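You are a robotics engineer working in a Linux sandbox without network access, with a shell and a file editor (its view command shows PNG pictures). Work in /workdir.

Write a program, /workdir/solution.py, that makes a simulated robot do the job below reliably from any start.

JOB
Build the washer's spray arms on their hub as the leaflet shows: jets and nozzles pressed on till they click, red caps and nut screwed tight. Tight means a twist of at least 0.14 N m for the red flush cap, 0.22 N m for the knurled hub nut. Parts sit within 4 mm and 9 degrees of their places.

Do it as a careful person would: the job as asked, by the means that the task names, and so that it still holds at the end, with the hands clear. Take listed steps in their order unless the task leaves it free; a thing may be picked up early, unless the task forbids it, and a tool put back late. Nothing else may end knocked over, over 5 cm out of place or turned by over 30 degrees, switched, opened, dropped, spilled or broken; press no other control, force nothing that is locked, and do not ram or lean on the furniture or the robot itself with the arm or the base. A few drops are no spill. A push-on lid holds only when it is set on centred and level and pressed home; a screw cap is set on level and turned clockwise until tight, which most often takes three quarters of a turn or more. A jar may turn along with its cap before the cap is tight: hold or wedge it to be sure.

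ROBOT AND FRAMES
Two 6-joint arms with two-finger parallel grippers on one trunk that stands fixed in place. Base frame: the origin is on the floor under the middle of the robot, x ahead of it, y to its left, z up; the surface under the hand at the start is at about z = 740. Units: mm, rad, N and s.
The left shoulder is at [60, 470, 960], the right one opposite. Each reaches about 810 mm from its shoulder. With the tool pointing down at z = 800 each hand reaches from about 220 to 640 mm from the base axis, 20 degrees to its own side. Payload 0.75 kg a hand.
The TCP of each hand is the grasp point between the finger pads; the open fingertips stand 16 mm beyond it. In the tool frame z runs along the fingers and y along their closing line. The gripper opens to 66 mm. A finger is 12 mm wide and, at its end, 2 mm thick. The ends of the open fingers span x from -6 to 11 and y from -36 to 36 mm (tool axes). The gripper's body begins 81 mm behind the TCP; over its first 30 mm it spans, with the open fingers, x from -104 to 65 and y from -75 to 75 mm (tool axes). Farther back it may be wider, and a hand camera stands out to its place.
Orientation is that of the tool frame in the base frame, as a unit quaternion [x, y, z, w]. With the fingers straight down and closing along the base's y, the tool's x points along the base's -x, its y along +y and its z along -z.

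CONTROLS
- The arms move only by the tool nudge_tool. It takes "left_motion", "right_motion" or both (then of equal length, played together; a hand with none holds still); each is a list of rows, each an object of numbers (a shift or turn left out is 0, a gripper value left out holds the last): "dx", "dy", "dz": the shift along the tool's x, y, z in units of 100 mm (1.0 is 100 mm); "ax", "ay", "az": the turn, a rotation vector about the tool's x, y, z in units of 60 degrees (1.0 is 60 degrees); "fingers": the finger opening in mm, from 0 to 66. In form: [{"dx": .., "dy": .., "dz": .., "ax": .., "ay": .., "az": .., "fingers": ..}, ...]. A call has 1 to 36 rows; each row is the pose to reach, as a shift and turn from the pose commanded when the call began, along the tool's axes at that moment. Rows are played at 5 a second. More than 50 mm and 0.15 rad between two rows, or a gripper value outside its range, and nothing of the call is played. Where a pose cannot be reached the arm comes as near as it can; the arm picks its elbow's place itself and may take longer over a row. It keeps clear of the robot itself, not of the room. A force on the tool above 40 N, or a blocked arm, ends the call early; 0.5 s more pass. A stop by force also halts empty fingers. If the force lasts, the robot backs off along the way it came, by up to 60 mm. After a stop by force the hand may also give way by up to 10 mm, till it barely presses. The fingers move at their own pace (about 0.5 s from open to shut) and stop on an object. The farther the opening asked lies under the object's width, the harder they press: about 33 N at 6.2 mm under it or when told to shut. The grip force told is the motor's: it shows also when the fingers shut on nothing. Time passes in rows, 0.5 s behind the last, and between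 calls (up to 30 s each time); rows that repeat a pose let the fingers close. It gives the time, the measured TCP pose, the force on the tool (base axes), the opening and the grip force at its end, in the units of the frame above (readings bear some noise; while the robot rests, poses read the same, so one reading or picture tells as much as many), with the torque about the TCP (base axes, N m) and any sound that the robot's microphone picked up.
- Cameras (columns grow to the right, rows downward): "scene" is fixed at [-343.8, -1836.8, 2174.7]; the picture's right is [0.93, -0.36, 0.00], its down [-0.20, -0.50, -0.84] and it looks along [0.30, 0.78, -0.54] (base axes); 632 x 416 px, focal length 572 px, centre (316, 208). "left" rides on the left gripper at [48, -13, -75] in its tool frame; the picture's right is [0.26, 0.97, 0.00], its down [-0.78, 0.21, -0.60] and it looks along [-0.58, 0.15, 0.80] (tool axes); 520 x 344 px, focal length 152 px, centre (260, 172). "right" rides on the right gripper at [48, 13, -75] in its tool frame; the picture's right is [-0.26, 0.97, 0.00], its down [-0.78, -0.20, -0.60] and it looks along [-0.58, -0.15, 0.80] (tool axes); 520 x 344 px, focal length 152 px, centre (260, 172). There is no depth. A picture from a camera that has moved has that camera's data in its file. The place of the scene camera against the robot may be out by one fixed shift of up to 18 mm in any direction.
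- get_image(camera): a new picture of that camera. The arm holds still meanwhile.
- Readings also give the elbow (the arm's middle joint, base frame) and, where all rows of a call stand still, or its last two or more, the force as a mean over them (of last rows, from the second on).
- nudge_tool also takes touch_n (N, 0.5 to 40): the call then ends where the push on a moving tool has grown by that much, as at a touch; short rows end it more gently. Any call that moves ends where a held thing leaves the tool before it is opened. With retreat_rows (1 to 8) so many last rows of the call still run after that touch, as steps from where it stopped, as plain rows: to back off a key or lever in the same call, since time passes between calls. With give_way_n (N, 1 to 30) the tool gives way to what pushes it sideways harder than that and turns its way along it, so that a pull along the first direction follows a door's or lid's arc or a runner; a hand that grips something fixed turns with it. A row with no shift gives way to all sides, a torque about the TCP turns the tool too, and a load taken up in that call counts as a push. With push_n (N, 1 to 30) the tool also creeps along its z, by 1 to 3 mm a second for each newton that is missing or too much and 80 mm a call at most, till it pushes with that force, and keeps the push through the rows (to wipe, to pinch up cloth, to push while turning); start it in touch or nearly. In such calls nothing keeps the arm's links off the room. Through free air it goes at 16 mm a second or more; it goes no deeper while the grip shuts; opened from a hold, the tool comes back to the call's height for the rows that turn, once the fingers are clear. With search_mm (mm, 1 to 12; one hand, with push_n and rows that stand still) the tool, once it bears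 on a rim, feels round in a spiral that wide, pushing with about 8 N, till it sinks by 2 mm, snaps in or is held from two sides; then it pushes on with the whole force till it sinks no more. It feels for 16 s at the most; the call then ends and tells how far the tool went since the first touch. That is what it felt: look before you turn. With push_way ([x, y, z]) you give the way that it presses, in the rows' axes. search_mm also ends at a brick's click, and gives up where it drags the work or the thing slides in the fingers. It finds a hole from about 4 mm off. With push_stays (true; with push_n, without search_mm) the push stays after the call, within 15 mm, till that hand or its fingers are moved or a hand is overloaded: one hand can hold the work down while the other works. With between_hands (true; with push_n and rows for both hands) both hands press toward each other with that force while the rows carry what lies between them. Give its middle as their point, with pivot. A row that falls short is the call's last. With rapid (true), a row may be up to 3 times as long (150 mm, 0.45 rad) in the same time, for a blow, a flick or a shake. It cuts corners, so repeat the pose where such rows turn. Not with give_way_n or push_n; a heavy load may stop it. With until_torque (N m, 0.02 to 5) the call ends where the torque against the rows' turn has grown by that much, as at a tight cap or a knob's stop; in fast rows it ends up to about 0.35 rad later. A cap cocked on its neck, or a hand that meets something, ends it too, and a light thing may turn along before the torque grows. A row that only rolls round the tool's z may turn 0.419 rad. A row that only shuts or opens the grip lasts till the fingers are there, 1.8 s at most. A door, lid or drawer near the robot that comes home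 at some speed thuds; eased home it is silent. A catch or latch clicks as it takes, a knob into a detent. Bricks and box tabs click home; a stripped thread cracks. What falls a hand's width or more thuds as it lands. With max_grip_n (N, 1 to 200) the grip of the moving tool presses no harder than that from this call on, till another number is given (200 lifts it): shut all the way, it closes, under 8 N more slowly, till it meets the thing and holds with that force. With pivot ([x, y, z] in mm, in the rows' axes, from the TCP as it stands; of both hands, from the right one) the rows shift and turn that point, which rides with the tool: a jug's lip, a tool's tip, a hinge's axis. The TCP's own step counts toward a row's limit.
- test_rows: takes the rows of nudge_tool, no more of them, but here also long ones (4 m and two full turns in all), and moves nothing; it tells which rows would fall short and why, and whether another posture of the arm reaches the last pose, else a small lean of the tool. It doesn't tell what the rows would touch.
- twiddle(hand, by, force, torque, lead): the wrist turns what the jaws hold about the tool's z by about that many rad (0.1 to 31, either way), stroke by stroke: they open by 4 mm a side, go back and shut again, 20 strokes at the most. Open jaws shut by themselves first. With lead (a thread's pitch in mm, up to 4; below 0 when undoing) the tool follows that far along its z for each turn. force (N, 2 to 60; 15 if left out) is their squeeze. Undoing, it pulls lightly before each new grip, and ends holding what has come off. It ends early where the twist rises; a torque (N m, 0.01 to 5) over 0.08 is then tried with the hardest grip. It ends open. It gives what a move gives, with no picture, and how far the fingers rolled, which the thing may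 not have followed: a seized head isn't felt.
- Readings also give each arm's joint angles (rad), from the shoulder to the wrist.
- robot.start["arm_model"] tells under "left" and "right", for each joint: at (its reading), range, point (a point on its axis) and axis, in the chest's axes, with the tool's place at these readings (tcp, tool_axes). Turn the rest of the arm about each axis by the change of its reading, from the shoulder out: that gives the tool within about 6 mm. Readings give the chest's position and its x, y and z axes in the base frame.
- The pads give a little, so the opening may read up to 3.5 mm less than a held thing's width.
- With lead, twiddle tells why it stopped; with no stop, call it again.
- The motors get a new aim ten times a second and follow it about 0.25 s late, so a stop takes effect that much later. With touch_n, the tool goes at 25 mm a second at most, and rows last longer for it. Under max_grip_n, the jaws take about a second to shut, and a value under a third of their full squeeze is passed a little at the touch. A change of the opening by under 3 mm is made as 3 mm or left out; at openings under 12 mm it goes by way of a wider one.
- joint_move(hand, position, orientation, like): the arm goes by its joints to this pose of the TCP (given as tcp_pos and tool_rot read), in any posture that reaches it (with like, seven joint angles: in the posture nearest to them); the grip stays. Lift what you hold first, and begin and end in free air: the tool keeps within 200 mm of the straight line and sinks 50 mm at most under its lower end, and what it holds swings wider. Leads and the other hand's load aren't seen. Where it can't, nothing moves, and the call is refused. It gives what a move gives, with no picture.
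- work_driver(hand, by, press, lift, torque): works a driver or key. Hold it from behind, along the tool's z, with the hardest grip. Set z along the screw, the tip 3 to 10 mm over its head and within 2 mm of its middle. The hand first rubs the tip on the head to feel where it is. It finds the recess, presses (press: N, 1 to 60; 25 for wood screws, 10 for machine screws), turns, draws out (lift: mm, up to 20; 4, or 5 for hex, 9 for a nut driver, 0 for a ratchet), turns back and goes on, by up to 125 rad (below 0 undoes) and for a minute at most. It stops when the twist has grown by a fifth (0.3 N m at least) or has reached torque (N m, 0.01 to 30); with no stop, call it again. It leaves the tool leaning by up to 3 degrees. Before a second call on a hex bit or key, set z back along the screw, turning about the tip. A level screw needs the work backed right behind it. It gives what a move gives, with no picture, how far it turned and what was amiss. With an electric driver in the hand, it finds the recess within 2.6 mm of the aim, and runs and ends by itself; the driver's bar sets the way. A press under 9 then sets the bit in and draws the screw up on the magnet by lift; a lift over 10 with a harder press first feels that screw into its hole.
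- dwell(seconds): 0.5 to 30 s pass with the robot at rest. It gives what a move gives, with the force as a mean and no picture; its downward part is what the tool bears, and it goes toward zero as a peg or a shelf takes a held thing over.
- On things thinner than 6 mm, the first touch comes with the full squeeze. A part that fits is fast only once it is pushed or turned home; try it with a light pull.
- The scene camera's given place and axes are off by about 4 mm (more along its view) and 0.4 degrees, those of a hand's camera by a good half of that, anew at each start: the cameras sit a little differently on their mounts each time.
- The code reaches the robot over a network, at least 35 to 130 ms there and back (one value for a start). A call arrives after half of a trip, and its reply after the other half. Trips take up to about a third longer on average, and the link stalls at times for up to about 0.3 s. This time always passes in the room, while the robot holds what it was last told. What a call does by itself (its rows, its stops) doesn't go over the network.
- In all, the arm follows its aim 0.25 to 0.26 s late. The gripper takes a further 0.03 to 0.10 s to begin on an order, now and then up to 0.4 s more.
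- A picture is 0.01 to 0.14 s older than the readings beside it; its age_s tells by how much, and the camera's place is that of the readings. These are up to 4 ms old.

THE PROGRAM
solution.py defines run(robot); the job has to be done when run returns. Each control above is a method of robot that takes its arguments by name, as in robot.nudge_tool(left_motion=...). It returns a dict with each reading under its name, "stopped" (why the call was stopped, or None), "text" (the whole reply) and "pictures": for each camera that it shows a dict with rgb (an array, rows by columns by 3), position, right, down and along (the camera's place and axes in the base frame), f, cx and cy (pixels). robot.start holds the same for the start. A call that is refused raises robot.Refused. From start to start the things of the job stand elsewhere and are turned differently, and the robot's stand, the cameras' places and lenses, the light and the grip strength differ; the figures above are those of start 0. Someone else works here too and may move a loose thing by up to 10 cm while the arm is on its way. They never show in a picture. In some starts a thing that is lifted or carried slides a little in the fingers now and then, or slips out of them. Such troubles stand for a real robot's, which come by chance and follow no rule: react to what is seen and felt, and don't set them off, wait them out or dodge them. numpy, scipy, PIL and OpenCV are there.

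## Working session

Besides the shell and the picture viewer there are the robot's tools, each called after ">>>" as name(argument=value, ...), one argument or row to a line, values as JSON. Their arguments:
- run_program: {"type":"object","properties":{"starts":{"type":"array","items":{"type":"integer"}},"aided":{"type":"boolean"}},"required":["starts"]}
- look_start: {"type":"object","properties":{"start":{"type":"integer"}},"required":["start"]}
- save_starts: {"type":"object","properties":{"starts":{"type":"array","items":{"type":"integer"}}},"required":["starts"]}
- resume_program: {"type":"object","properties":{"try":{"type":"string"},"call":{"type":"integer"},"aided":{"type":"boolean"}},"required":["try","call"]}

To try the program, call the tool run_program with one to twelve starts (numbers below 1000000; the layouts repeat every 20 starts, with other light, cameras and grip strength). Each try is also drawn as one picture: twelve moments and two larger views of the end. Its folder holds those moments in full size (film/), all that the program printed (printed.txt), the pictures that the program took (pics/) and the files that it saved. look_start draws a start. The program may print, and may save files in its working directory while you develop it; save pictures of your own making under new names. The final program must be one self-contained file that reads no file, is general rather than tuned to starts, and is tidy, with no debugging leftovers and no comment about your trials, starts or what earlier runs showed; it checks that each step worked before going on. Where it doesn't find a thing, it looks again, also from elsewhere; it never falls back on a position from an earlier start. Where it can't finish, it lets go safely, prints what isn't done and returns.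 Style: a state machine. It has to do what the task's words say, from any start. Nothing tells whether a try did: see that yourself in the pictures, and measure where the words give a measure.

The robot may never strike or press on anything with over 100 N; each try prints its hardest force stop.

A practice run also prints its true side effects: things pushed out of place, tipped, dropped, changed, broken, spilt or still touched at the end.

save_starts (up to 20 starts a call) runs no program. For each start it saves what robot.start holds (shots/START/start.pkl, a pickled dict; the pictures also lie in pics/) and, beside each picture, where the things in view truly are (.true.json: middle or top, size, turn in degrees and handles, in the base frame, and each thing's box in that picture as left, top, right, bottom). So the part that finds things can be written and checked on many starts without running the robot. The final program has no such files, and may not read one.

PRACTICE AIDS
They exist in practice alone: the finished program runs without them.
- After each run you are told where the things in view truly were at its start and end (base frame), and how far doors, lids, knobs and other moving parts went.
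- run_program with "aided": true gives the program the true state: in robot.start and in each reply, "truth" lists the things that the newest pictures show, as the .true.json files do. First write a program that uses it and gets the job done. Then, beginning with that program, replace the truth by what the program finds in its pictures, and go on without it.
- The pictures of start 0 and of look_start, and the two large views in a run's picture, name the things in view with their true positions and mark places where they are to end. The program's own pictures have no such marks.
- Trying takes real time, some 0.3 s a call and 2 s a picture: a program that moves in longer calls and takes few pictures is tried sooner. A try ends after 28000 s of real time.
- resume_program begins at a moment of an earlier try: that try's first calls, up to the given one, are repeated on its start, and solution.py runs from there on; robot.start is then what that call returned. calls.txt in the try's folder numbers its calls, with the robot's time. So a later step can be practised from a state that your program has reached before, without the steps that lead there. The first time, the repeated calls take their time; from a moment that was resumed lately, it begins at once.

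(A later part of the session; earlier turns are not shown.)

View /workdir/runs/045_start61/film.png

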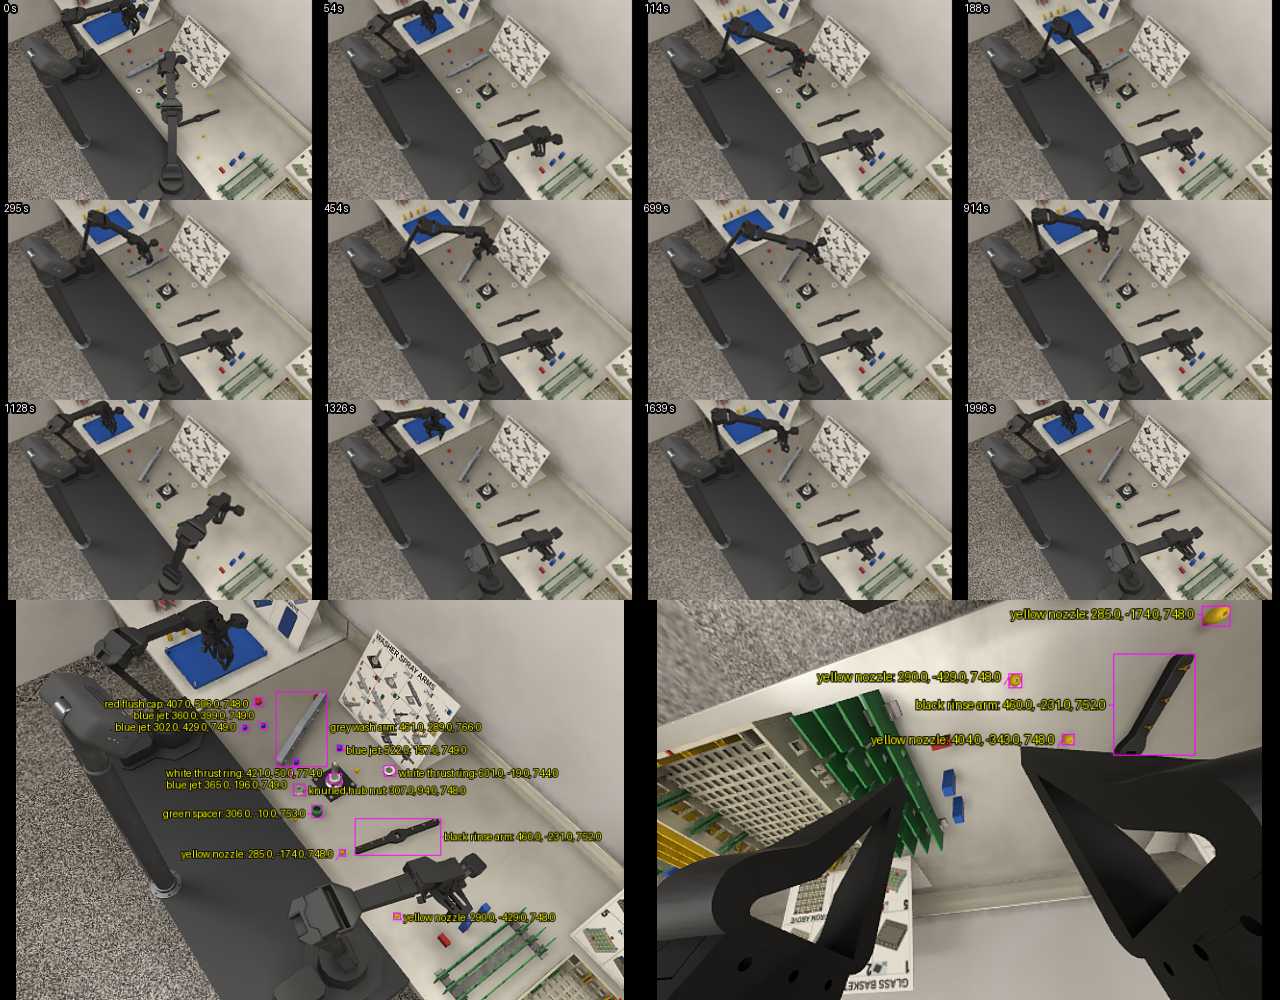

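```bash
cd /workdir && cat src/g_job.py | sed -n 1,420p
```

```text
# ---------------------------------------------------------------- the job

# Poses of the left hand (x, y, z, heading, tilt) that show its half of the bench, and swings and tilts that show the hub.
BENCH_POSES = ((330, 120, 960, -60, 0), (400, 60, 940, -30, 20), (380, -40, 930, -80, 30), (470, 160, 960, -70, 5),
               (560, 110, 930, -25, 35), (430, 180, 920, 5, 45), (570, 300, 950, -60, 10), (620, 450, 940, 10, 15),
               (450, 360, 960, 40, 0), (450, 560, 960, -10, -10), (310, 480, 960, 30, -5), (300, 280, 950, -20, -15))
HUB_POSES = ((0, 15), (-40, 35), (0, 50), (50, 35), (30, 10))
SEARCH_STEPS = [(0, 0)] + [(r * math.cos(a), r * math.sin(a)) for r, count in ((1.9, 6), (3.6, 11))
                           for a in np.arange(count) * 2 * math.pi / count]
# Where a part is aimed at its peg, landing by landing: mm ahead and to the left of the place that is seen.
AIMS = [(0, 0), (0, 0), (-1.3, 0), (1.3, 0), (0, 1.3), (0, -1.3), (0, 0), (-1.5, 1.5), (1.5, -1.5), (-1.5, -1.5), (1.5, 1.5)]
ATTEMPTS = 15                                               # setbacks at one seat
ASTRAY = 110.0                                              # mm by which a part may be off the work area
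PIECE = rad(16)                                             # of a turning stroke, between two readings of the twist
PROUD = {JET: 1.0, NOZZLE: 5.0, CAP: 2.5, NUT: 7.5}         # mm above its seat, before it is pressed or screwed
RIM = {JET: 5.2, NOZZLE: 11.2, CAP: 5.6}                    # mm above its seat, from where on it may stand on the rim
PITCH = {CAP: 0.85, NUT: 1.25}                              # mm a turn
HOME = 2.8                                                  # mm above its seat, up to which a part counts as home
LEAN = rad(5)                                               # up to which a part counts as upright
SKEW = rad(0.8)                                             # up to which an arm counts as straight
PLAY = {WASH_ARM: 0.05, RINSE_ARM: 0.12}                    # rad by which an arm tips on the shaft


class Seat:
    """A place in the assembly: on the hub, or along the arm that sits in the seat host."""

    def __init__(self, kind, height, entry, host=None, offset=0.0, turn=0.0):
        self.kind, self.height, self.entry = kind, height, entry
        self.host, self.offset, self.turn = host, offset, turn
        self.part, self.done, self.failures = None, False, 0
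        self.landings, self.squarings, self.turned, self.shunned = 0, 0, 0.0, set()

    def on(self, carrier):
        return Thing(self.kind, carrier.at([self.offset, 0, self.height]), carrier.yaw + self.turn)


def leaflet():
    """The seats in the order in which the leaflet fills them."""
    wash, rinse = Seat(WASH_ARM, 39, SHAFT_TOP, turn=math.pi / 2), Seat(RINSE_ARM, 89, SHAFT_TOP)
    return [Seat(RING, 30, SHAFT_TOP), wash, *[Seat(JET, 24, 33, wash, x) for x in JET_PEGS],
            *[Seat(CAP, 24, 33, wash, x) for x in CAP_STUDS], Seat(SPACER, 63, SHAFT_TOP), rinse,
            *[Seat(NOZZLE, 16, 24, rinse, x) for x in NOZZLE_PEGS], Seat(RING, 105, SHAFT_TOP), Seat(NUT, 114, STUD_TOP)]


class Job:
    """The state machine. Each state is a method that returns the next state, or None at the end."""

    def __init__(self, robot):
        self.robot = robot
        self.hands = [Hand(robot, "left"), Hand(robot, "right")]
        self.cameras = {hand: Camera(hand) for hand in self.hands}
        self.hand = self.hands[0]
        self.seats = leaflet()
        self.seat = self.seats[0]
        self.hub, self.loose = None, []
        self.part = self.move = self.hold = None
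        self.local = self.place = self.posture = None
        self.reviewed, self.aligned = True, False

    def run(self):
        state = self.survey
        while state:
            try:
                state = state()
            except (Setback, self.robot.Refused) as trouble:
                print(f"{self.seat.kind.name}: {trouble}")
                self.seat.failures += 1
                state = None if state == self.finish else self.finish if self.seat.failures > ATTEMPTS + 4 else self.recover
        self.report()

    # ------------------------------------------------------------ what is where

    def carrier(self, seat):
        return seat.host.part if seat.host else self.hub

    def straight_place(self, seat):
        return seat.on(seat.host.on(self.hub) if seat.host else self.hub)

    def measure(self, views, host):
        """The hub, or the arm in the seat host, as pictures taken near it show it."""
        if host:
            return measure_carrier(views, host.part, [seat for seat in self.seats if seat.done and seat.host is host])
        hub = measure_carrier(views, self.hub, [])
        for arm in [seat for seat in self.seats if seat.done and seat.kind.long][-1:]:
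            hub.p[:2] = (hub.p[:2] + self.measure(views, arm).p[:2]) / 2
        return hub

    def mounted(self):
        return [seat.part for seat in self.seats if seat.part]

    def obstacles(self, without=None):
        """The blocks that a hand has to keep clear of, to take the part without: other parts, the hub,
        the robot's own stand, and wherever the leaflet may be."""
        stand = [(0, 0, 1, 0, 185, 650, 0, 840)]
        if self.hub is None:
            return np.array(stand + [(600, 0, 1, 0, 400, 800, 0, TABLE + STUD_TOP)], float)
        x, y = self.hub.p[:2]
        card = np.array([(x + 335 + 35 * step, y, 1, 0, 100, 300, 0, TABLE + 60 + 72 * step) for step in range(4)])
        if without:
            card = card[gaps(without.p[None], card)[0][0] > 45]
        things = [thing for thing in [self.hub] + self.loose + self.mounted() if thing is not without]
        return np.vstack([blocks_of(things), card, stand])

    # ------------------------------------------------------------ getting about

    def shortfall(self, tcp, R):
        """How much higher the working hand, with what it holds, has to be to pass a pose safely."""
        points = hand_points(66)[::3]
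        if self.hold:
            points = np.vstack([points, self.hold.kind.underside @ self.hold.R.T + self.hold.p])
        points = points @ R.T + tcp
        level, upright = gaps(points, self.obstacles(self.part if self.hold else None))
        return max(0.0, TABLE + 35 - points[:, 2].min(), (22 - upright - 3 * np.maximum(level - 35, 0)).max())

    def go(self, p, R, **options):
        """Takes the working hand to a pose, no higher over the bench than it has to."""
        self.hand.travel(self.hand.within_reach(p, R), R, self.shortfall, **options)

    def back_off(self):
        """Draws the working hand straight up into free air."""
        hand = self.hand
        path = hand.rise(hand.q, max(self.shortfall(*hand.pose()), 15))
        hand.goal = hand.pose(path[-1])
        hand.drive(path, free=False)
        hand.anchor()

    def park(self):
        self.go(np.array([300.0, 520.0 * self.hand.side, 1000.0]), tool_axes(0, 0))

    def use(self, hand):
        if hand is not self.hand:
            self.park()
            self.hand = hand

    def shoot(self):
        return self.cameras[self.hand].shoot()

    def carry(self, p, heading, **options):
        self.hand.line(*self.hold.tool_pose(p, heading), **options)

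    def held_at(self):
        return self.hold.part_pose(*self.hand.pose())[0]

    def let_go(self):
        """Opens the fingers and draws them up past the part."""
        kind, self.hold = self.hold.kind, None
        self.hand.relax(rest=0)
        self.hand.set_fingers(kind.jaws)
        p, R = self.hand.goal
        self.hand.line(self.hand.within_reach(p + UP * (kind.height + 12), R), step=8)

    # ------------------------------------------------------------ states

    def look_from(self, hand, poses):
        """Pictures from some poses, each tipped a little where the wrist would be straight."""
        self.use(hand)
        views = []
        for p, axes in poses:
            for R in (axes, axes @ rot_y(0.2), axes @ rot_y(-0.2)):
                q = hand.angles(hand.within_reach(p, R), R)
                if q is not None and abs(q[4]) > 0.15:
                    self.go(p, R, fingers=66, rest=2)
                    views.append(self.shoot())
                    break
        return views

    def pose_to_see(self, hand, p, swing, tilt, distance):
        """A pose from which the hand's camera has a place in plain view, short of the fingers."""
        heading = hand.azimuth(p) + rad(swing)
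        R = tool_axes(heading, rad(tilt))
        tcp = p - distance * tool_axes(heading, rad(tilt + 8))[:, 2] - R @ self.cameras[hand].mount
        return np.r_[tcp[:2], max(tcp[2], TABLE + STUD_TOP + 45)], R

    def view_bench(self):
        """Pictures of the whole bench from both hands, turned a little further at each attempt."""
        turn = 12 * ((self.seat.failures + 1) % 3 - 1)
        return [view for hand in sorted(self.hands, key=lambda hand: hand is not self.hand) for view in self.look_from(
            hand, [(np.array([x, y * hand.side, z], float), tool_axes(rad(heading + turn) * hand.side, rad(tilt)))
                   for x, y, z, heading, tilt in BENCH_POSES])]

    def survey(self):
        """Looks the bench over with both hands, calibrates them and lists the parts."""
        for self.hand in self.hands:
            self.hand.anchor()
            self.park()
        views = self.view_bench()
        for camera in self.cameras.values():
            own = [view for view in views if view.camera is camera]
            camera.learn_white(own)
            camera.learn_mount(own[:6])
        middle = find_hub(views)[0].p
        for hand in self.hands:
            views += self.look_from(hand, [self.pose_to_see(hand, middle, swing * hand.side, tilt, 270) for swing, tilt in HUB_POSES])
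        self.hub = calibrate(self.hands, views)
        for hand in self.hands:
            hand.goal = hand.pose()
        self.loose = take_stock(views, self.hub, [], [seat.kind for seat in self.seats])
        return self.choose

    def choose(self):
        """Picks the next seat, a part for it and a way to bring it there."""
        self.seat = seat = next((seat for seat in self.seats if not seat.done), None)
        if seat is None:
            self.seat = self.seats[-1]
            return self.finish if self.aligned else self.align
        if seat.failures >= ATTEMPTS:
            return self.finish
        self.part = seat.part
        if seat.part:
            return self.search
        if seat.kind is not NOZZLE and not self.reviewed:
            return self.review
        if seat.kind.long and self.clear_the_way():
            return self.fetch
        parts = [part for part in self.loose if part.kind is seat.kind]
        if not parts:
            raise Setback("none is in sight")
        lift = max(seat.entry + 20 - seat.height, 30)
        goal = Options(self.hands, seat.on(self.carrier(seat)), self.obstacles(), lift)
        goal.ways = {way: (1.5 * cost + 2 * (way in seat.shunned), heading) for way, (cost, heading) in goal.ways.items()}
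        picks = {part: Options(self.hands, part, self.obstacles(part)) for part in parts}
        moves = {part: picks[part].move_to(goal) for part in parts}
        self.part = min(parts, key=lambda part: (moves[part].cost, picks[part].cost()))
        self.move = moves[self.part]
        if self.move.cost > 5 + goal.cost():
            self.move = cheapest([self.move, self.by_way_of_bench(picks[self.part], goal)])
        if self.move.cost == math.inf:
            raise Setback("no hand can bring it to its place")
        return self.fetch

    def free_places(self, part):
        """Places on the bench with room for a part, also once both arms are on the hub."""
        others = [thing for thing in [self.hub] + self.loose if thing is not part]
        arms = [self.straight_place(seat) for seat in self.seats if seat.kind.long and seat.kind is not part.kind]
        places = []
        for x, y in itertools.product(np.arange(-185, 130, 35), np.arange(-400, 401, 40)):
            for yaw in np.arange(0, math.pi, rad(15)) if part.kind.long else [0.0]:
                place = Thing(part.kind, self.hub.at([x, y, 0]), yaw)
                rim = place.at(part.kind.underside) - self.hub.p
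                if rim[:, 0].min() > 205 - self.hub.p[0] and rim[:, 0].max() < 220 and abs(rim[:, 1]).max() < 500 and norm(place.p - part.p) > 30:
                    above = self.mounted() if part.kind.long else arms
                    place.match = min(room_around(place, others), room_around(place, above), 45)
                    if place.match > 14:
                        places.append(place)
        return places

    def by_way_of_bench(self, pick, goal=None):
        """A move that puts a part down where it is easy to take, for goal if one is given."""
        takers = [hand for (hand, _), (cost, _) in (goal or pick).ways.items() if cost < (goal or pick).cost() + 2]
        givers = [hand for (hand, _), (cost, _) in pick.ways.items() if cost < pick.cost() + 2]

        def unhandiness(place):
            reach = [min(self.wrist_reach(hand, place) for hand in hands or self.hands) for hands in (givers, takers)]
            return max(*reach, 430) - 2 * place.match

        moves = []
        for place in sorted(self.free_places(pick.place), key=unhandiness)[:24 if pick.place.kind.long else 6]:
            there = Options(self.hands, place, self.obstacles(pick.place))
            move = pick.move_to(there)
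            moves.append(move._replace(cost=move.cost + 4 + (there.move_to(goal).cost if goal else there.cost())))
        return cheapest(moves)

    @staticmethod
    def wrist_reach(hand, place):
        """How far from the shoulder the wrist is when the hand, somewhat tilted, takes a part."""
        away = (place.p - shoulder(hand.side))[:2]
        if not place.kind.long:
            return norm(away) - 110
        return min(norm(away + sign * 110 * place.R[:2, 0]) for sign in (1, -1))

    def clear_the_way(self):
        """Plans to move a loose part that would be hard to reach once the next arm is on the hub and fitted out."""
        arm = [self.straight_place(seat) for seat in self.seats if self.seat in (seat, seat.host)]
        for part in self.loose:
            if part.kind is not self.seat.kind and room_around(part, arm) < 90:
                blocks = np.vstack([self.obstacles(part), blocks_of(arm) + [0, 0, 0, 0, 0, 0, 3, 0]])
                if room_around(part, arm) < 8 or Options(self.hands, part, blocks).cost() > 8:
                    self.part, self.move = part, self.by_way_of_bench(Options(self.hands, part, self.obstacles(part)))
                    if self.move.cost < math.inf:
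                        return True
        return False

    def fetch(self):
        """Looks at the part from two heights, takes it and lifts it."""
        part, hold, hand = self.part, self.move.hold, self.move.hold.hand
        kind, planned = part.kind, Thing(part.kind, part.p, part.yaw)
        self.use(hand)

        def pose(height):
            turned = wrap(part.yaw - planned.yaw, math.pi) if kind.long else 0.0
            return hold.tool_pose(part.p + UP * height, self.move.pick_heading + turned)

        self.go(*pose(kind.height + 55), fingers=kind.jaws, rest=2)
        views = [self.shoot()]
        if not sight(views, part):
            raise Setback(f"the {kind.name} is not where it was")
        if norm(part.p - planned.p) > 8 or abs(wrap(part.yaw - planned.yaw)) > 0.1:
            return self.choose
        hand.line(*pose(kind.height + 14), rest=2)
        views.append(self.shoot())
        if not sight(views, part):
            raise Setback(f"the {kind.name} is not where it was")
        self.pick(hold, *pose(0))
        return self.put_down if self.move.place.p[2] < TABLE + 5 else self.line_up

    def pick(self, hold, tcp, R):
        """Comes down to a pose, shuts the fingers on the part and lifts it a little."""
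        hand = self.hand
        hand.line(tcp + UP * 5, R, step=6)
        hand.line(tcp, R, step=3)
        hand.settle(1.6)
        self.grip(hold, self.part.p)
        hand.line(hand.goal[0] + UP * 15, step=5, rest=0)

    def grip(self, hold, p):
        """Shuts the fingers on a part that stands at p."""
        hand, kind = hold.hand, hold.kind
        hand.set_fingers(0, 4)
        if not kind.width - 4 < hand.opening < kind.width + 1.5:
            raise Setback(f"the fingers shut to {hand.opening:.0f} mm")
        tcp, R = hand.pose()
        hold.p = R.T @ (p - tcp) * [1, 0, 1]
        hold.taken = hold.p, hold.R
        self.hold, hand.heard = hold, ""
        hand.relax(rest=0)

    def holds_on(self):
        return self.hold is not None and self.hand.opening > self.hold.kind.width - 6

    def look_at_load(self):
        """Takes a picture, reads from it how the part sits in the fingers, and blanks the part out."""
        if not self.holds_on():
            raise Setback("it has left the fingers")
        view, hold = self.shoot(), self.hold
        tcp, R = view.tool
        taken, upright = tcp + R @ hold.taken[0], R @ hold.taken[1]
        axes = block_diag(upright, R)
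        doubt = axes @ np.diag(np.array([1.2, 1.2, 1.1, 0.015, 0.05, 0.015]) ** 2) @ axes.T
        fits = []
        for slid in (0, 4, -4, 8, -8, 12, 16):
            part = Thing(hold.kind, taken - UP * slid)
            part.R = upright
            adjust([view], [part], (6, 4, 3, 2, 1.5), [doubt], [WOBBLE * 1e-4])
            fits.append((part.match - 0.1 * (slid != 0) - 0.01 * norm(part.p - taken + UP * slid) ** 2, part))
            if fits[-1][0] > 0.8:
                break
        part = max(fits, key=lambda fit: fit[0])[1]
        hold.seen = part.match > (0.4 if hold.kind.long else 0.45)
        if hold.seen:
            hold.p, hold.R = R.T @ (part.p - tcp), R.T @ part.R
        view.mask(part.at(hold.kind.hull))
        return view

    def set_aside(self):
        """Finds room on the bench for the part in the hand."""
        hold, blocks = self.hold, self.obstacles(self.part)
        self.seat.shunned.add((hold.hand, hold.tilt))
        places = sorted(self.free_places(self.part), key=lambda place: self.wrist_reach(hold.hand, place) - 3 * place.match)
        self.move = cheapest(Move(cost, hold, heading, place, heading)
                             for place in places[:30] for cost, heading in [hold.best_heading(place, blocks)])
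        if self.move.cost == math.inf:
            raise Setback("there is no room to put it down")
        return self.put_down

    def put_down(self):
        """Sets the held part on the bench; the more slowly if it is not seen to sit upright in the fingers."""
        hold, place, heading = self.hold, self.move.place, self.move.place_heading
        self.go(*hold.tool_pose(place.p + UP * 25, heading), rest=2)
        if not isinstance(hold, Pinch):
            self.look_at_load()
        for height in (5, -1.5) if hold.seen else (17, 11, 5, -1.5):
            if not self.hand.blocked():
                self.carry(place.p + UP * height, heading, step=4, free=False)
        self.part.p, self.part.R = np.r_[self.held_at()[:2], TABLE], rot_z(heading)
        self.let_go()
        return self.choose if hold.seen else self.examine

    def line_up(self):
        """Looks at the seat from two heights and centres the part over it."""
        seat, hand, heading = self.seat, self.hand, self.move.place_heading
        local = carrier = self.carrier(seat)
        top = (seat.entry if seat.host else STUD_TOP) - seat.height
        aside = rot_z(heading) @ [0, 55 * hand.side, 0] if seat.kind.long else np.zeros(3)
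        views = []
        for offset in (aside + UP * (top + (28 if seat.kind.long else 42)), UP * (top + 14)):
            p, R = self.hold.tool_pose(seat.on(local).p + offset, heading)
            if views:
                hand.line(hand.within_reach(p, R), R, rest=2)
            else:
                self.go(p, R, rest=2)
            views.append(self.look_at_load())
            if not self.hold.sound():
                seat.failures += 1
                return self.set_aside
            local = self.measure(views, seat.host)
        if seat.host:
            carrier.R = local.R
            local.p = local.p + rot_z(heading) @ [*AIMS[seat.landings % len(AIMS)], 0]
        self.local, self.place = local, seat.on(local)
        self.carry(self.place.p + UP * (seat.entry - seat.height + 4), heading, step=5)
        hand.settle(1.3)
        if hand.blocked():
            raise Setback("it meets something above its seat")
        return self.set_on if seat.host else self.slide_on

    def slide_on(self):
        """Leads a part down the shaft or the stud, feeling round if it lands on the rim."""
        seat, hand, heading = self.seat, self.hand, self.move.place_heading
        mouth, bottom = self.place.p + UP * (seat.entry - seat.height), self.place.p[2] + PROUD.get(seat.kind, 0)
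        depth = min(11.0, mouth[2] - bottom)
        for step in SEARCH_STEPS:
            p, R = self.hold.tool_pose(mouth + [*step, -depth], heading)
            if any(step):
                hand.come_down(p, R, depth + 6, rest=2, free=False)
            else:
                hand.line(p, R, step=3, rest=2, free=False)
            if self.held_at()[2] < mouth[2] - 0.57 * depth:
                break
```

```bash
cd /workdir && cat src/g_job.py | sed -n 420,800p
```

```text
                break
        else:
            raise Setback("it does not go on")
        axis, before = self.held_at()[:2], math.inf
        while bottom + 2 < self.held_at()[2] < before - 4:
            before = self.held_at()[2]
            self.carry(np.r_[axis, max(before - 14, bottom - 1.5)], heading, step=3.5, free=False)
        if self.held_at()[2] > bottom + 9:
            self.hold.strained = True
            raise Setback("it jams on the shaft")
        seat.done = seat.kind is RING and self.held_at()[2] < bottom + 4 and self.holds_on()
        self.install()
        self.let_go()
        return self.tighten if seat.kind is NUT else self.choose if seat.done else self.check

    def install(self):
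        place = self.seat.on(self.carrier(self.seat))
        self.part.p, self.part.R, self.seat.part = place.p, place.R, self.part
        self.loose.remove(self.part)

    def on_peg(self, proud, tip):
        """The tool's pose with the held part proud of its seat, when the arm has tipped under it by tip.
        Tipping wedges the arm straight on the shaft."""
        seat, arm = self.seat, self.seat.host.kind
        askew = wrap(self.local.yaw - seat.host.on(self.hub).yaw)
        swung = Thing(arm, self.local.p, self.local.yaw - askew * tip / PLAY[arm])
        about = swung.R[:, 1] * np.sign(seat.offset)
        pivot = swung.at([0, 0, seat.height / 2])
        p = pivot + from_rotvec(about * tip) @ (seat.on(swung).p + UP * proud - pivot) + UP * 18 * tip
        for share in (1, 0.7, 0.4, 0):
            R = from_rotvec(about * tip * share) @ self.hold.tool_pose(p, self.move.place_heading)[1]
            q = self.hand.angles(p - R @ self.hold.p, R, self.hand.q[3])
            if q is not None and q[2] > 0.5:
                break
        return p - R @ self.hold.p, R

    def bear_down(self, newtons):
        """Pushes the held part onto the tipped arm. Gives how far it then is from sitting home."""
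        hand, tip = self.hand, PLAY[self.seat.host.kind]
        home = self.on_peg(0, tip)[0]
        outward = (self.place.p - self.hub.p) * [1, 1, 0] / abs(self.seat.offset)
        hand.follow([self.on_peg(max((hand.pose()[0] - home)[2] - 0.5, -5), tip)], push=-newtons * (UP + tip * outward),
                    rest=2, free=False, way=[0, 1, 0, 0, 0, 0])
        return hand.pose()[0] - home

    def land(self):
        """Lowers the held part onto its peg or stud, and on till the arm has tipped as far as its play allows."""
        seat = self.seat
        proud, play = PROUD[seat.kind], PLAY[seat.host.kind]
        self.hand.follow([self.on_peg(height, 0) for height in np.arange(proud, seat.entry - seat.height + 2, 3)[::-1]]
                         + [self.on_peg(proud, tip) for tip in np.linspace(0, play, 5)[1:]] + [self.on_peg(proud - 1.5, play)],
                         rest=2, free=False)
        self.bear_down(4)
        return self.bear_down(4)[2]

    def comes_off(self):
        """Tries the held part with a light pull."""
        self.hand.relax(rest=0)
        self.hand.line(self.hand.goal[0] + UP * (self.place.p[2] + 28 - self.held_at()[2]), step=5, rest=2, free=False)
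        return self.hand.miss()[2] > -8

    def set_on(self):
        """Sets a part on its peg or stud and makes sure that it does not stand on the rim."""
        kind = self.seat.kind
        self.seat.landings += 1
        if self.land() > RIM[kind] + 0.2 * min(self.seat.landings, 5):
            if self.comes_off():
                raise Setback("it stood on the rim")
            self.land()
        if kind is not CAP:
            return self.press
        self.install()
        self.level_arm(self.place.p + UP * PROUD[CAP], self.move.place_heading)
        return self.tighten

    def clicked(self):
        return self.seat.kind in (JET, NOZZLE) and any(sound in self.hand.heard for sound in ("snap", "click"))

    def press(self):
        """Presses a jet or a nozzle on, ever harder, till it clicks. A nozzle that stays high is off centre;
        one that goes aside or too deep is slipping off its peg."""
        seat, nozzle = self.seat, self.seat.kind is NOZZLE
        self.reviewed &= not nozzle
        for newtons in (8, 12, 16, 19) if nozzle else (8, 12, 16, 19, 22):
            miss = self.bear_down(newtons)
            if self.clicked():
                self.install()
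                self.level_arm(self.place.p, self.move.place_heading)
                return self.check
            self.hold.strained = nozzle and (miss[2] < -2 or norm(miss[:2]) > 5 or newtons == 19)
            if self.hold.strained or nozzle and newtons == 12 and miss[2] > 5.5 + 0.5 * seat.landings:
                break
        raise Setback("it did not click")

    def level_arm(self, p, heading):
        """Leads an arm back, by the part held on it near p, to lie level and straight, and lets go."""
        seat = self.seat
        across = seat.host.on(self.hub).R[:, 1]
        self.carry(p + across * (across @ (self.straight_place(seat).p - p)), heading, step=3, free=False)
        self.swing_arm(seat)
        self.let_go()

    def swing_arm(self, seat):
        """Notes that the arm under a seat has followed the part held on it."""
        arm, lever = seat.host.part, (self.held_at() - self.hub.p) * np.sign(seat.offset)
        arm.R = rot_z(math.atan2(lever[1], lever[0]))
        for other in self.seats:
            if other.part and other.host is seat.host:
                other.part.p = other.on(arm).p

    def plan_strokes(self, seat, sweeps):
        """The hold, first heading and sweep that suit a seated part best."""
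        place, blocks = seat.on(self.carrier(seat)), self.obstacles(seat.part)
        plans = []
        for sweep in sweeps:
            for (hand, tilt), (cost, heading) in Options(self.hands, place, blocks, 30, sweep).ways.items():
                plans.append((cost + 6 / (sweep + 0.1) + (hand is not self.hand), Hold(hand, place.kind, tilt), heading, sweep))
        cost, *plan = min(plans, key=lambda plan: plan[0])
        if cost == math.inf:
            raise Setback("no hand can take hold of it")
        return plan

    def straddle(self, part, hold, heading):
        """Brings the open fingers round a part of the assembly."""
        self.use(hold.hand)
        self.go(*hold.tool_pose(part.p + UP * 30, heading), fingers=part.kind.jaws, rest=2)
        sight([self.shoot()], part, 5 if self.seat.host else 2, 1.0)
        self.hand.line(*hold.tool_pose(part.p, heading), step=5)

    def stroke(self, heading, sweep, stiff):
        """Turns the held part clockwise in short pieces till it resists. Gives the twist after each piece."""
        hand, middle, twists = self.hand, self.held_at(), []
        while len(twists) < round(sweep / PIECE):
            headings = heading - PIECE * (len(twists) + np.array([1, 2, 3]) / 3)
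            hand.follow([self.hold.tool_pose(middle, h) for h in headings], rest=0, free=False)
            twists.append(hand.torque[2])
            if twists[-1] > stiff and len(twists) > 1 or abs(hand.miss() @ rot_z(headings[-1])[:, 0]) > 4:
                break
        return twists

    def tighten(self):
        """Turns a cap or the nut stroke by stroke till it resists, and does so again under a fresh grip."""
        seat, part = self.seat, self.seat.part
        plan, first, sweep = self.plan_strokes(seat, (8 * PIECE, 6 * PIECE, 3 * PIECE))
        hand, floor, resisted = plan.hand, seat.on(self.carrier(seat)).p[2], False

        def height():
            return floor + max(PROUD[part.kind] - PITCH[part.kind] * seat.turned / (2 * math.pi), 0)

        part.p[2] = height()
        self.straddle(part, plan, first)
        while seat.turned < 2 * math.pi * (PROUD[part.kind] / PITCH[part.kind] + 3 + seat.failures):
            part.p[2] = height()
            sight([self.shoot()], part, 3.5 if seat.host else 2, 0.5)
            hand.goal = plan.tool_pose(part.p, first)
            hand.settle(1.8, 2)
            self.grip(Hold(hand, part.kind, plan.tilt), part.p)
            stiff = 0.11 + 0.005 * hand.squeeze
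            twists = self.stroke(first, sweep, stiff)
            turned = len(twists) * PIECE
            seat.turned += turned
            part.p = self.held_at()
            if seat.host:
                self.swing_arm(seat)
            if resisted and twists[-1] > stiff and len(twists) <= 3:
                hand.relax(rest=0)
                if seat.host:
                    self.level_arm(np.r_[part.p[:2], floor], yaw_tilt(hand.goal[1])[0])
                else:
                    self.let_go()
                return self.check
            resisted = twists[-1] > stiff
            self.hold = None
            hand.relax(rest=0)
            hand.set_fingers(part.kind.jaws, 2)
            back = np.linspace(first - turned, first, 2 * len(twists) + 1)[1:]
            hand.follow([plan.tool_pose(part.p, heading) for heading in back])
        raise Setback("it does not get tight")

    def check(self):
        """Looks whether the part sits on its seat."""
        seat = self.seat
        place = seat.on(self.carrier(seat))
        seen = Thing(seat.kind, place.p, place.yaw)
        if not sight([self.shoot()], seen, 4 if seat.host else 1.5, 3) or seen.p[2] > place.p[2] + 3.5:
            raise Setback("it is not seen sitting home")
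        seat.part.p, seat.part.R = place.p, seen.R
        seat.done = True
        return self.choose

    def standing(self, views, seat):
        """The part that pictures show on a seat, or None, and how far it stands proud of it."""
        place = seat.on(self.measure(views, seat.host) if seat.host else self.hub)
        found = find_on_axis(views, place, seat.entry - seat.height + 8)
        return found, found.p[2] - place.p[2] if found else math.inf

    def review(self):
        """Looks from three sides whether the nozzles sit home and upright; work on one can lift its neighbours."""
        seats = [seat for seat in self.seats if seat.kind is NOZZLE]
        for half in (seats[:3], seats[3:]):
            self.seat, self.part = half[1], half[1].part
            views = self.look_around(self.part.p, 160)
            for seat in half:
                found, proud = self.standing(views, seat)
                seat.done = proud < HOME and found.lean < LEAN
        self.reviewed = True
        return self.choose

    def square_up(self):
        """Squeezes a part on its seat along the way that it leans, which stands it upright."""
        seat, part = self.seat, self.part
        seat.squarings += 1
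        blocks, across = self.obstacles(part), math.atan2(part.R[0, 2], -part.R[1, 2])
        holds = [Hold(hand, part.kind, tilt) for hand in self.hands for tilt in TILTS]
        plans = [(hold.cost(part.p, across + turn, blocks, 30) + (hold.hand is not self.hand) + 12 * math.sin(turn) ** 2,
                  hold, across + turn) for hold in holds for turn in np.radians(np.arange(0, 360, 15))]
        cost, hold, heading = min(plans, key=lambda plan: plan[0])
        if cost == math.inf:
            raise Setback("no hand can take hold of it")
        self.straddle(part, hold, heading)
        self.hand.settle(1.6)
        self.grip(hold, part.p)
        self.let_go()
        return self.search

    def align(self):
        """Leads the arms straight where they are askew within their play."""
        self.aligned, self.part = True, self.seat.part
        for seat in self.seats:
            if seat.kind.long:
                self.lead_straight(seat)
        return self.choose

    def lead_straight(self, seat):
        """Looks at an arm from above one end and leads it by that end. That may ease the nut, which is then tried again."""
        straight, lever = seat.on(self.hub), seat.kind.length / 2 - 45
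        plans = [(cost + (hand is not self.hand), Hold(hand, seat.kind, tilt), heading, end)
                 for end in (straight.R[:, 0] * lever, -straight.R[:, 0] * lever)
                 for (hand, tilt), (cost, heading) in Options(
                     self.hands, Thing(seat.kind, straight.p + end, straight.yaw), self.obstacles(seat.part)).ways.items()]
        cost, hold, heading, end = min(plans, key=lambda plan: plan[0])
        if cost == math.inf:
            return
        self.use(hold.hand)
        overshoot = 0.0
        for attempt in range(3):
            self.go(*hold.tool_pose(straight.p + end + UP * 55, heading), fingers=seat.kind.jaws, rest=2)
            seen = self.measure([self.shoot()], seat)
            skew = wrap(seen.yaw - straight.yaw, math.pi)
            if abs(skew) < SKEW:
                break
            self.seats[-1].done = False
            overshoot -= np.clip(skew, -0.02, 0.02) if attempt else 0.0
            aim = target = seen.p + rot_z(overshoot) @ end
            self.hand.line(*hold.tool_pose(seen.p + end, heading), step=6)
            self.hand.set_fingers(0, 4)
            self.hold = hold
            for _ in range(3):
                miss = (self.held_at() - target) @ straight.R[:, 1]
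                if abs(miss) > 0.7:
                    aim = aim - miss * straight.R[:, 1]
                    self.carry(aim, heading, rest=2, free=False)
            self.let_go()

    def recover(self):
        """Backs away from a setback, and goes on with the part in the hand or looks for it."""
        seat, hand = self.seat, self.hand
        hand.relax()
        if self.hold and not seat.part:
            self.part.p = np.r_[self.held_at()[:2], TABLE]
            if self.clicked():
                self.install()
        if seat.part or not self.holds_on():
            self.hold = None
            hand.set_fingers(self.part.kind.jaws if self.part else 66)
        self.back_off()
        if self.hub is None:
            return self.survey if seat.failures < ATTEMPTS else self.finish
        if self.hold:
            again = seat.failures % 6 and seat.failures < ATTEMPTS and self.move.place.p[2] > TABLE + 5
            return self.line_up if again and not self.hold.strained else self.set_aside
        return self.search

    def look_around(self, p, distance, tilt=30):
        hand = self.hand if norm(p - shoulder(self.hand.side)) < 700 else self.hands[int(p[1] < 0)]
        turn = 17 * ((self.seat.failures + 1) % 3 - 1)
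        return self.look_from(hand, [self.pose_to_see(hand, p, swing + turn, tilt, distance) for swing in (0, 50, -50)])

    def find_loose(self, views, kind):
        """Looks in pictures for one more part on the bench, with the assembly blanked out."""
        for view, thing in itertools.product(views, [self.hub] + self.mounted()):
            view.mask(thing.at(thing.kind.hull))
        return take_stock(views, self.hub, self.loose, [kind], ASTRAY)

    def search(self):
        """Looks for a part: on its seat, then near where it was, then all over the bench."""
        seat = self.seat
        self.part = part = self.part or Thing(seat.kind, self.hub.p)
        if seat.failures >= ATTEMPTS:
            return self.finish
        if part in self.loose:
            self.loose.remove(part)
        place = seat.on(self.carrier(seat))
        if part.kind is seat.kind and norm((part.p - place.p)[:2]) < 25:
            found, proud = self.standing(self.look_around(place.p, 160), seat)
            if found:
                part.p, part.R = found.p, found.R
                return self.square_up if found.lean > LEAN and seat.squarings < 3 else self.take_up(proud)
        seat.part = None
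        found = (self.find_loose(self.look_around(np.r_[part.p[:2], TABLE], 290, 15), part.kind)
                 or self.find_loose(self.view_bench(), part.kind))
        if not found:
            raise Setback("it was not found again")
        self.loose += found
        self.part = found[0]
        return self.examine

    def examine(self):
        """Looks from three sides which way up a loose part is."""
        part = self.part
        if not part.kind.all_round:
            return self.choose
        self.posture = find_posture(self.look_around(part.p, 170), part.kind, part.p)
        if self.posture is None:
            raise Setback(f"the {part.kind.name} is not seen clearly")
        part.p = self.posture.footing
        upright = self.posture.R[2, 2] > 0.7 or part.kind is SPACER and self.posture.R[2, 2] < -0.7
        return self.choose if upright else self.turn_up

    def turn_up(self):
        """Takes a toppled part with the hand tilted one way, to set it down with the hand tilted the other way."""
        part, blocks, plans = self.part, self.obstacles(self.part), []
        self.seat.failures += 1
        for hand in self.hands:
            places = sorted(self.free_places(part), key=lambda place: abs(self.wrist_reach(hand, place) - 290) - 4 * place.match)
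            plans += plan_righting(hand, part.kind, self.posture, places[:24:3], blocks)
        take, self.move = min(plans, key=lambda plan: plan[1].cost, default=(None, Move(math.inf)))
        if self.move.cost == math.inf or self.seat.failures > ATTEMPTS:
            raise Setback(f"the {part.kind.name} has toppled, and no hand can stand it up")
        self.use(take.hand)
        self.go(*take.tool_pose(part.p + UP * 45, self.move.pick_heading), fingers=part.kind.jaws, rest=2)
        views = [self.shoot()]
        adjust(views, [self.posture], (4, 3, 2, 1.5), [spread(3, 0.7)], wobbles_of(views))
        part.p = self.posture.footing
        self.pick(take, *take.tool_pose(part.p, self.move.pick_heading))
        self.hold = self.move.hold
        return self.put_down

    def take_up(self, proud):
        """Goes on with a part that was found on its seat, standing proud of it by so much."""
        seat = self.seat
        if seat.kind in PITCH and proud < PROUD[seat.kind] + 3.5:
            seat.part = self.part
            return self.tighten
        if seat.kind is RING or proud < HOME and (seat.part or not seat.host):
            seat.part, seat.done = self.part, True
        else:
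            seat.part = None
            self.loose.append(self.part)
        return self.choose

    def finish(self):
        """Lets go, clears the work and says how far the job has got."""
        if self.hold:
            self.let_go()
        self.park()
        return None

    def report(self):
        missing = [seat.kind.name for seat in self.seats if not seat.done]
        print("Not done: " + ", ".join(missing) if missing else "The spray arms are built.")


def run(robot):
    Job(robot).run()
```

```bash
cd /workdir && ls runs/045_start61 runs/045_start61/pics | head -40; ls runs/045_start61/pics | wc -l; cat runs/045_start61/printed.txt | head -40
```

```text
runs/045_start61:
calls.txt
film
film.png
log.pkl
pics
printed.txt
solution.py

runs/045_start61/pics:
000_left.json
000_left.png
000_right.json
000_right.png
000_scene.json
000_scene.png
009_right.json
009_right.png
011_right.json
011_right.png
014_right.json
014_right.png
016_right.json
016_right.png
019_right.json
019_right.png
021_right.json
021_right.png
024_right.json
024_right.png
026_right.json
026_right.png
029_right.json
029_right.png
031_right.json
031_right.png
034_right.json
034_right.png
036_right.json
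036_right.png
856
wash arm: stopped in row 7 (left hand): the held thing left the tool
wash arm: it was not found again
wash arm: it was not found again
wash arm: it was not found again
wash arm: it was not found again
wash arm: it was not found again
wash arm: it was not found again
wash arm: it was not found again
wash arm: it was not found again
wash arm: it was not found again
wash arm: it was not found again
wash arm: it was not found again
wash arm: it was not found again
wash arm: it was not found again
wash arm: it was not found again
Not done: wash arm, blue jet, blue jet, blue jet, blue jet, red cap, red cap, green spacer, rinse arm, yellow nozzle, yellow nozzle, yellow nozzle, yellow nozzle, yellow nozzle, yellow nozzle, white ring, hub nut
```

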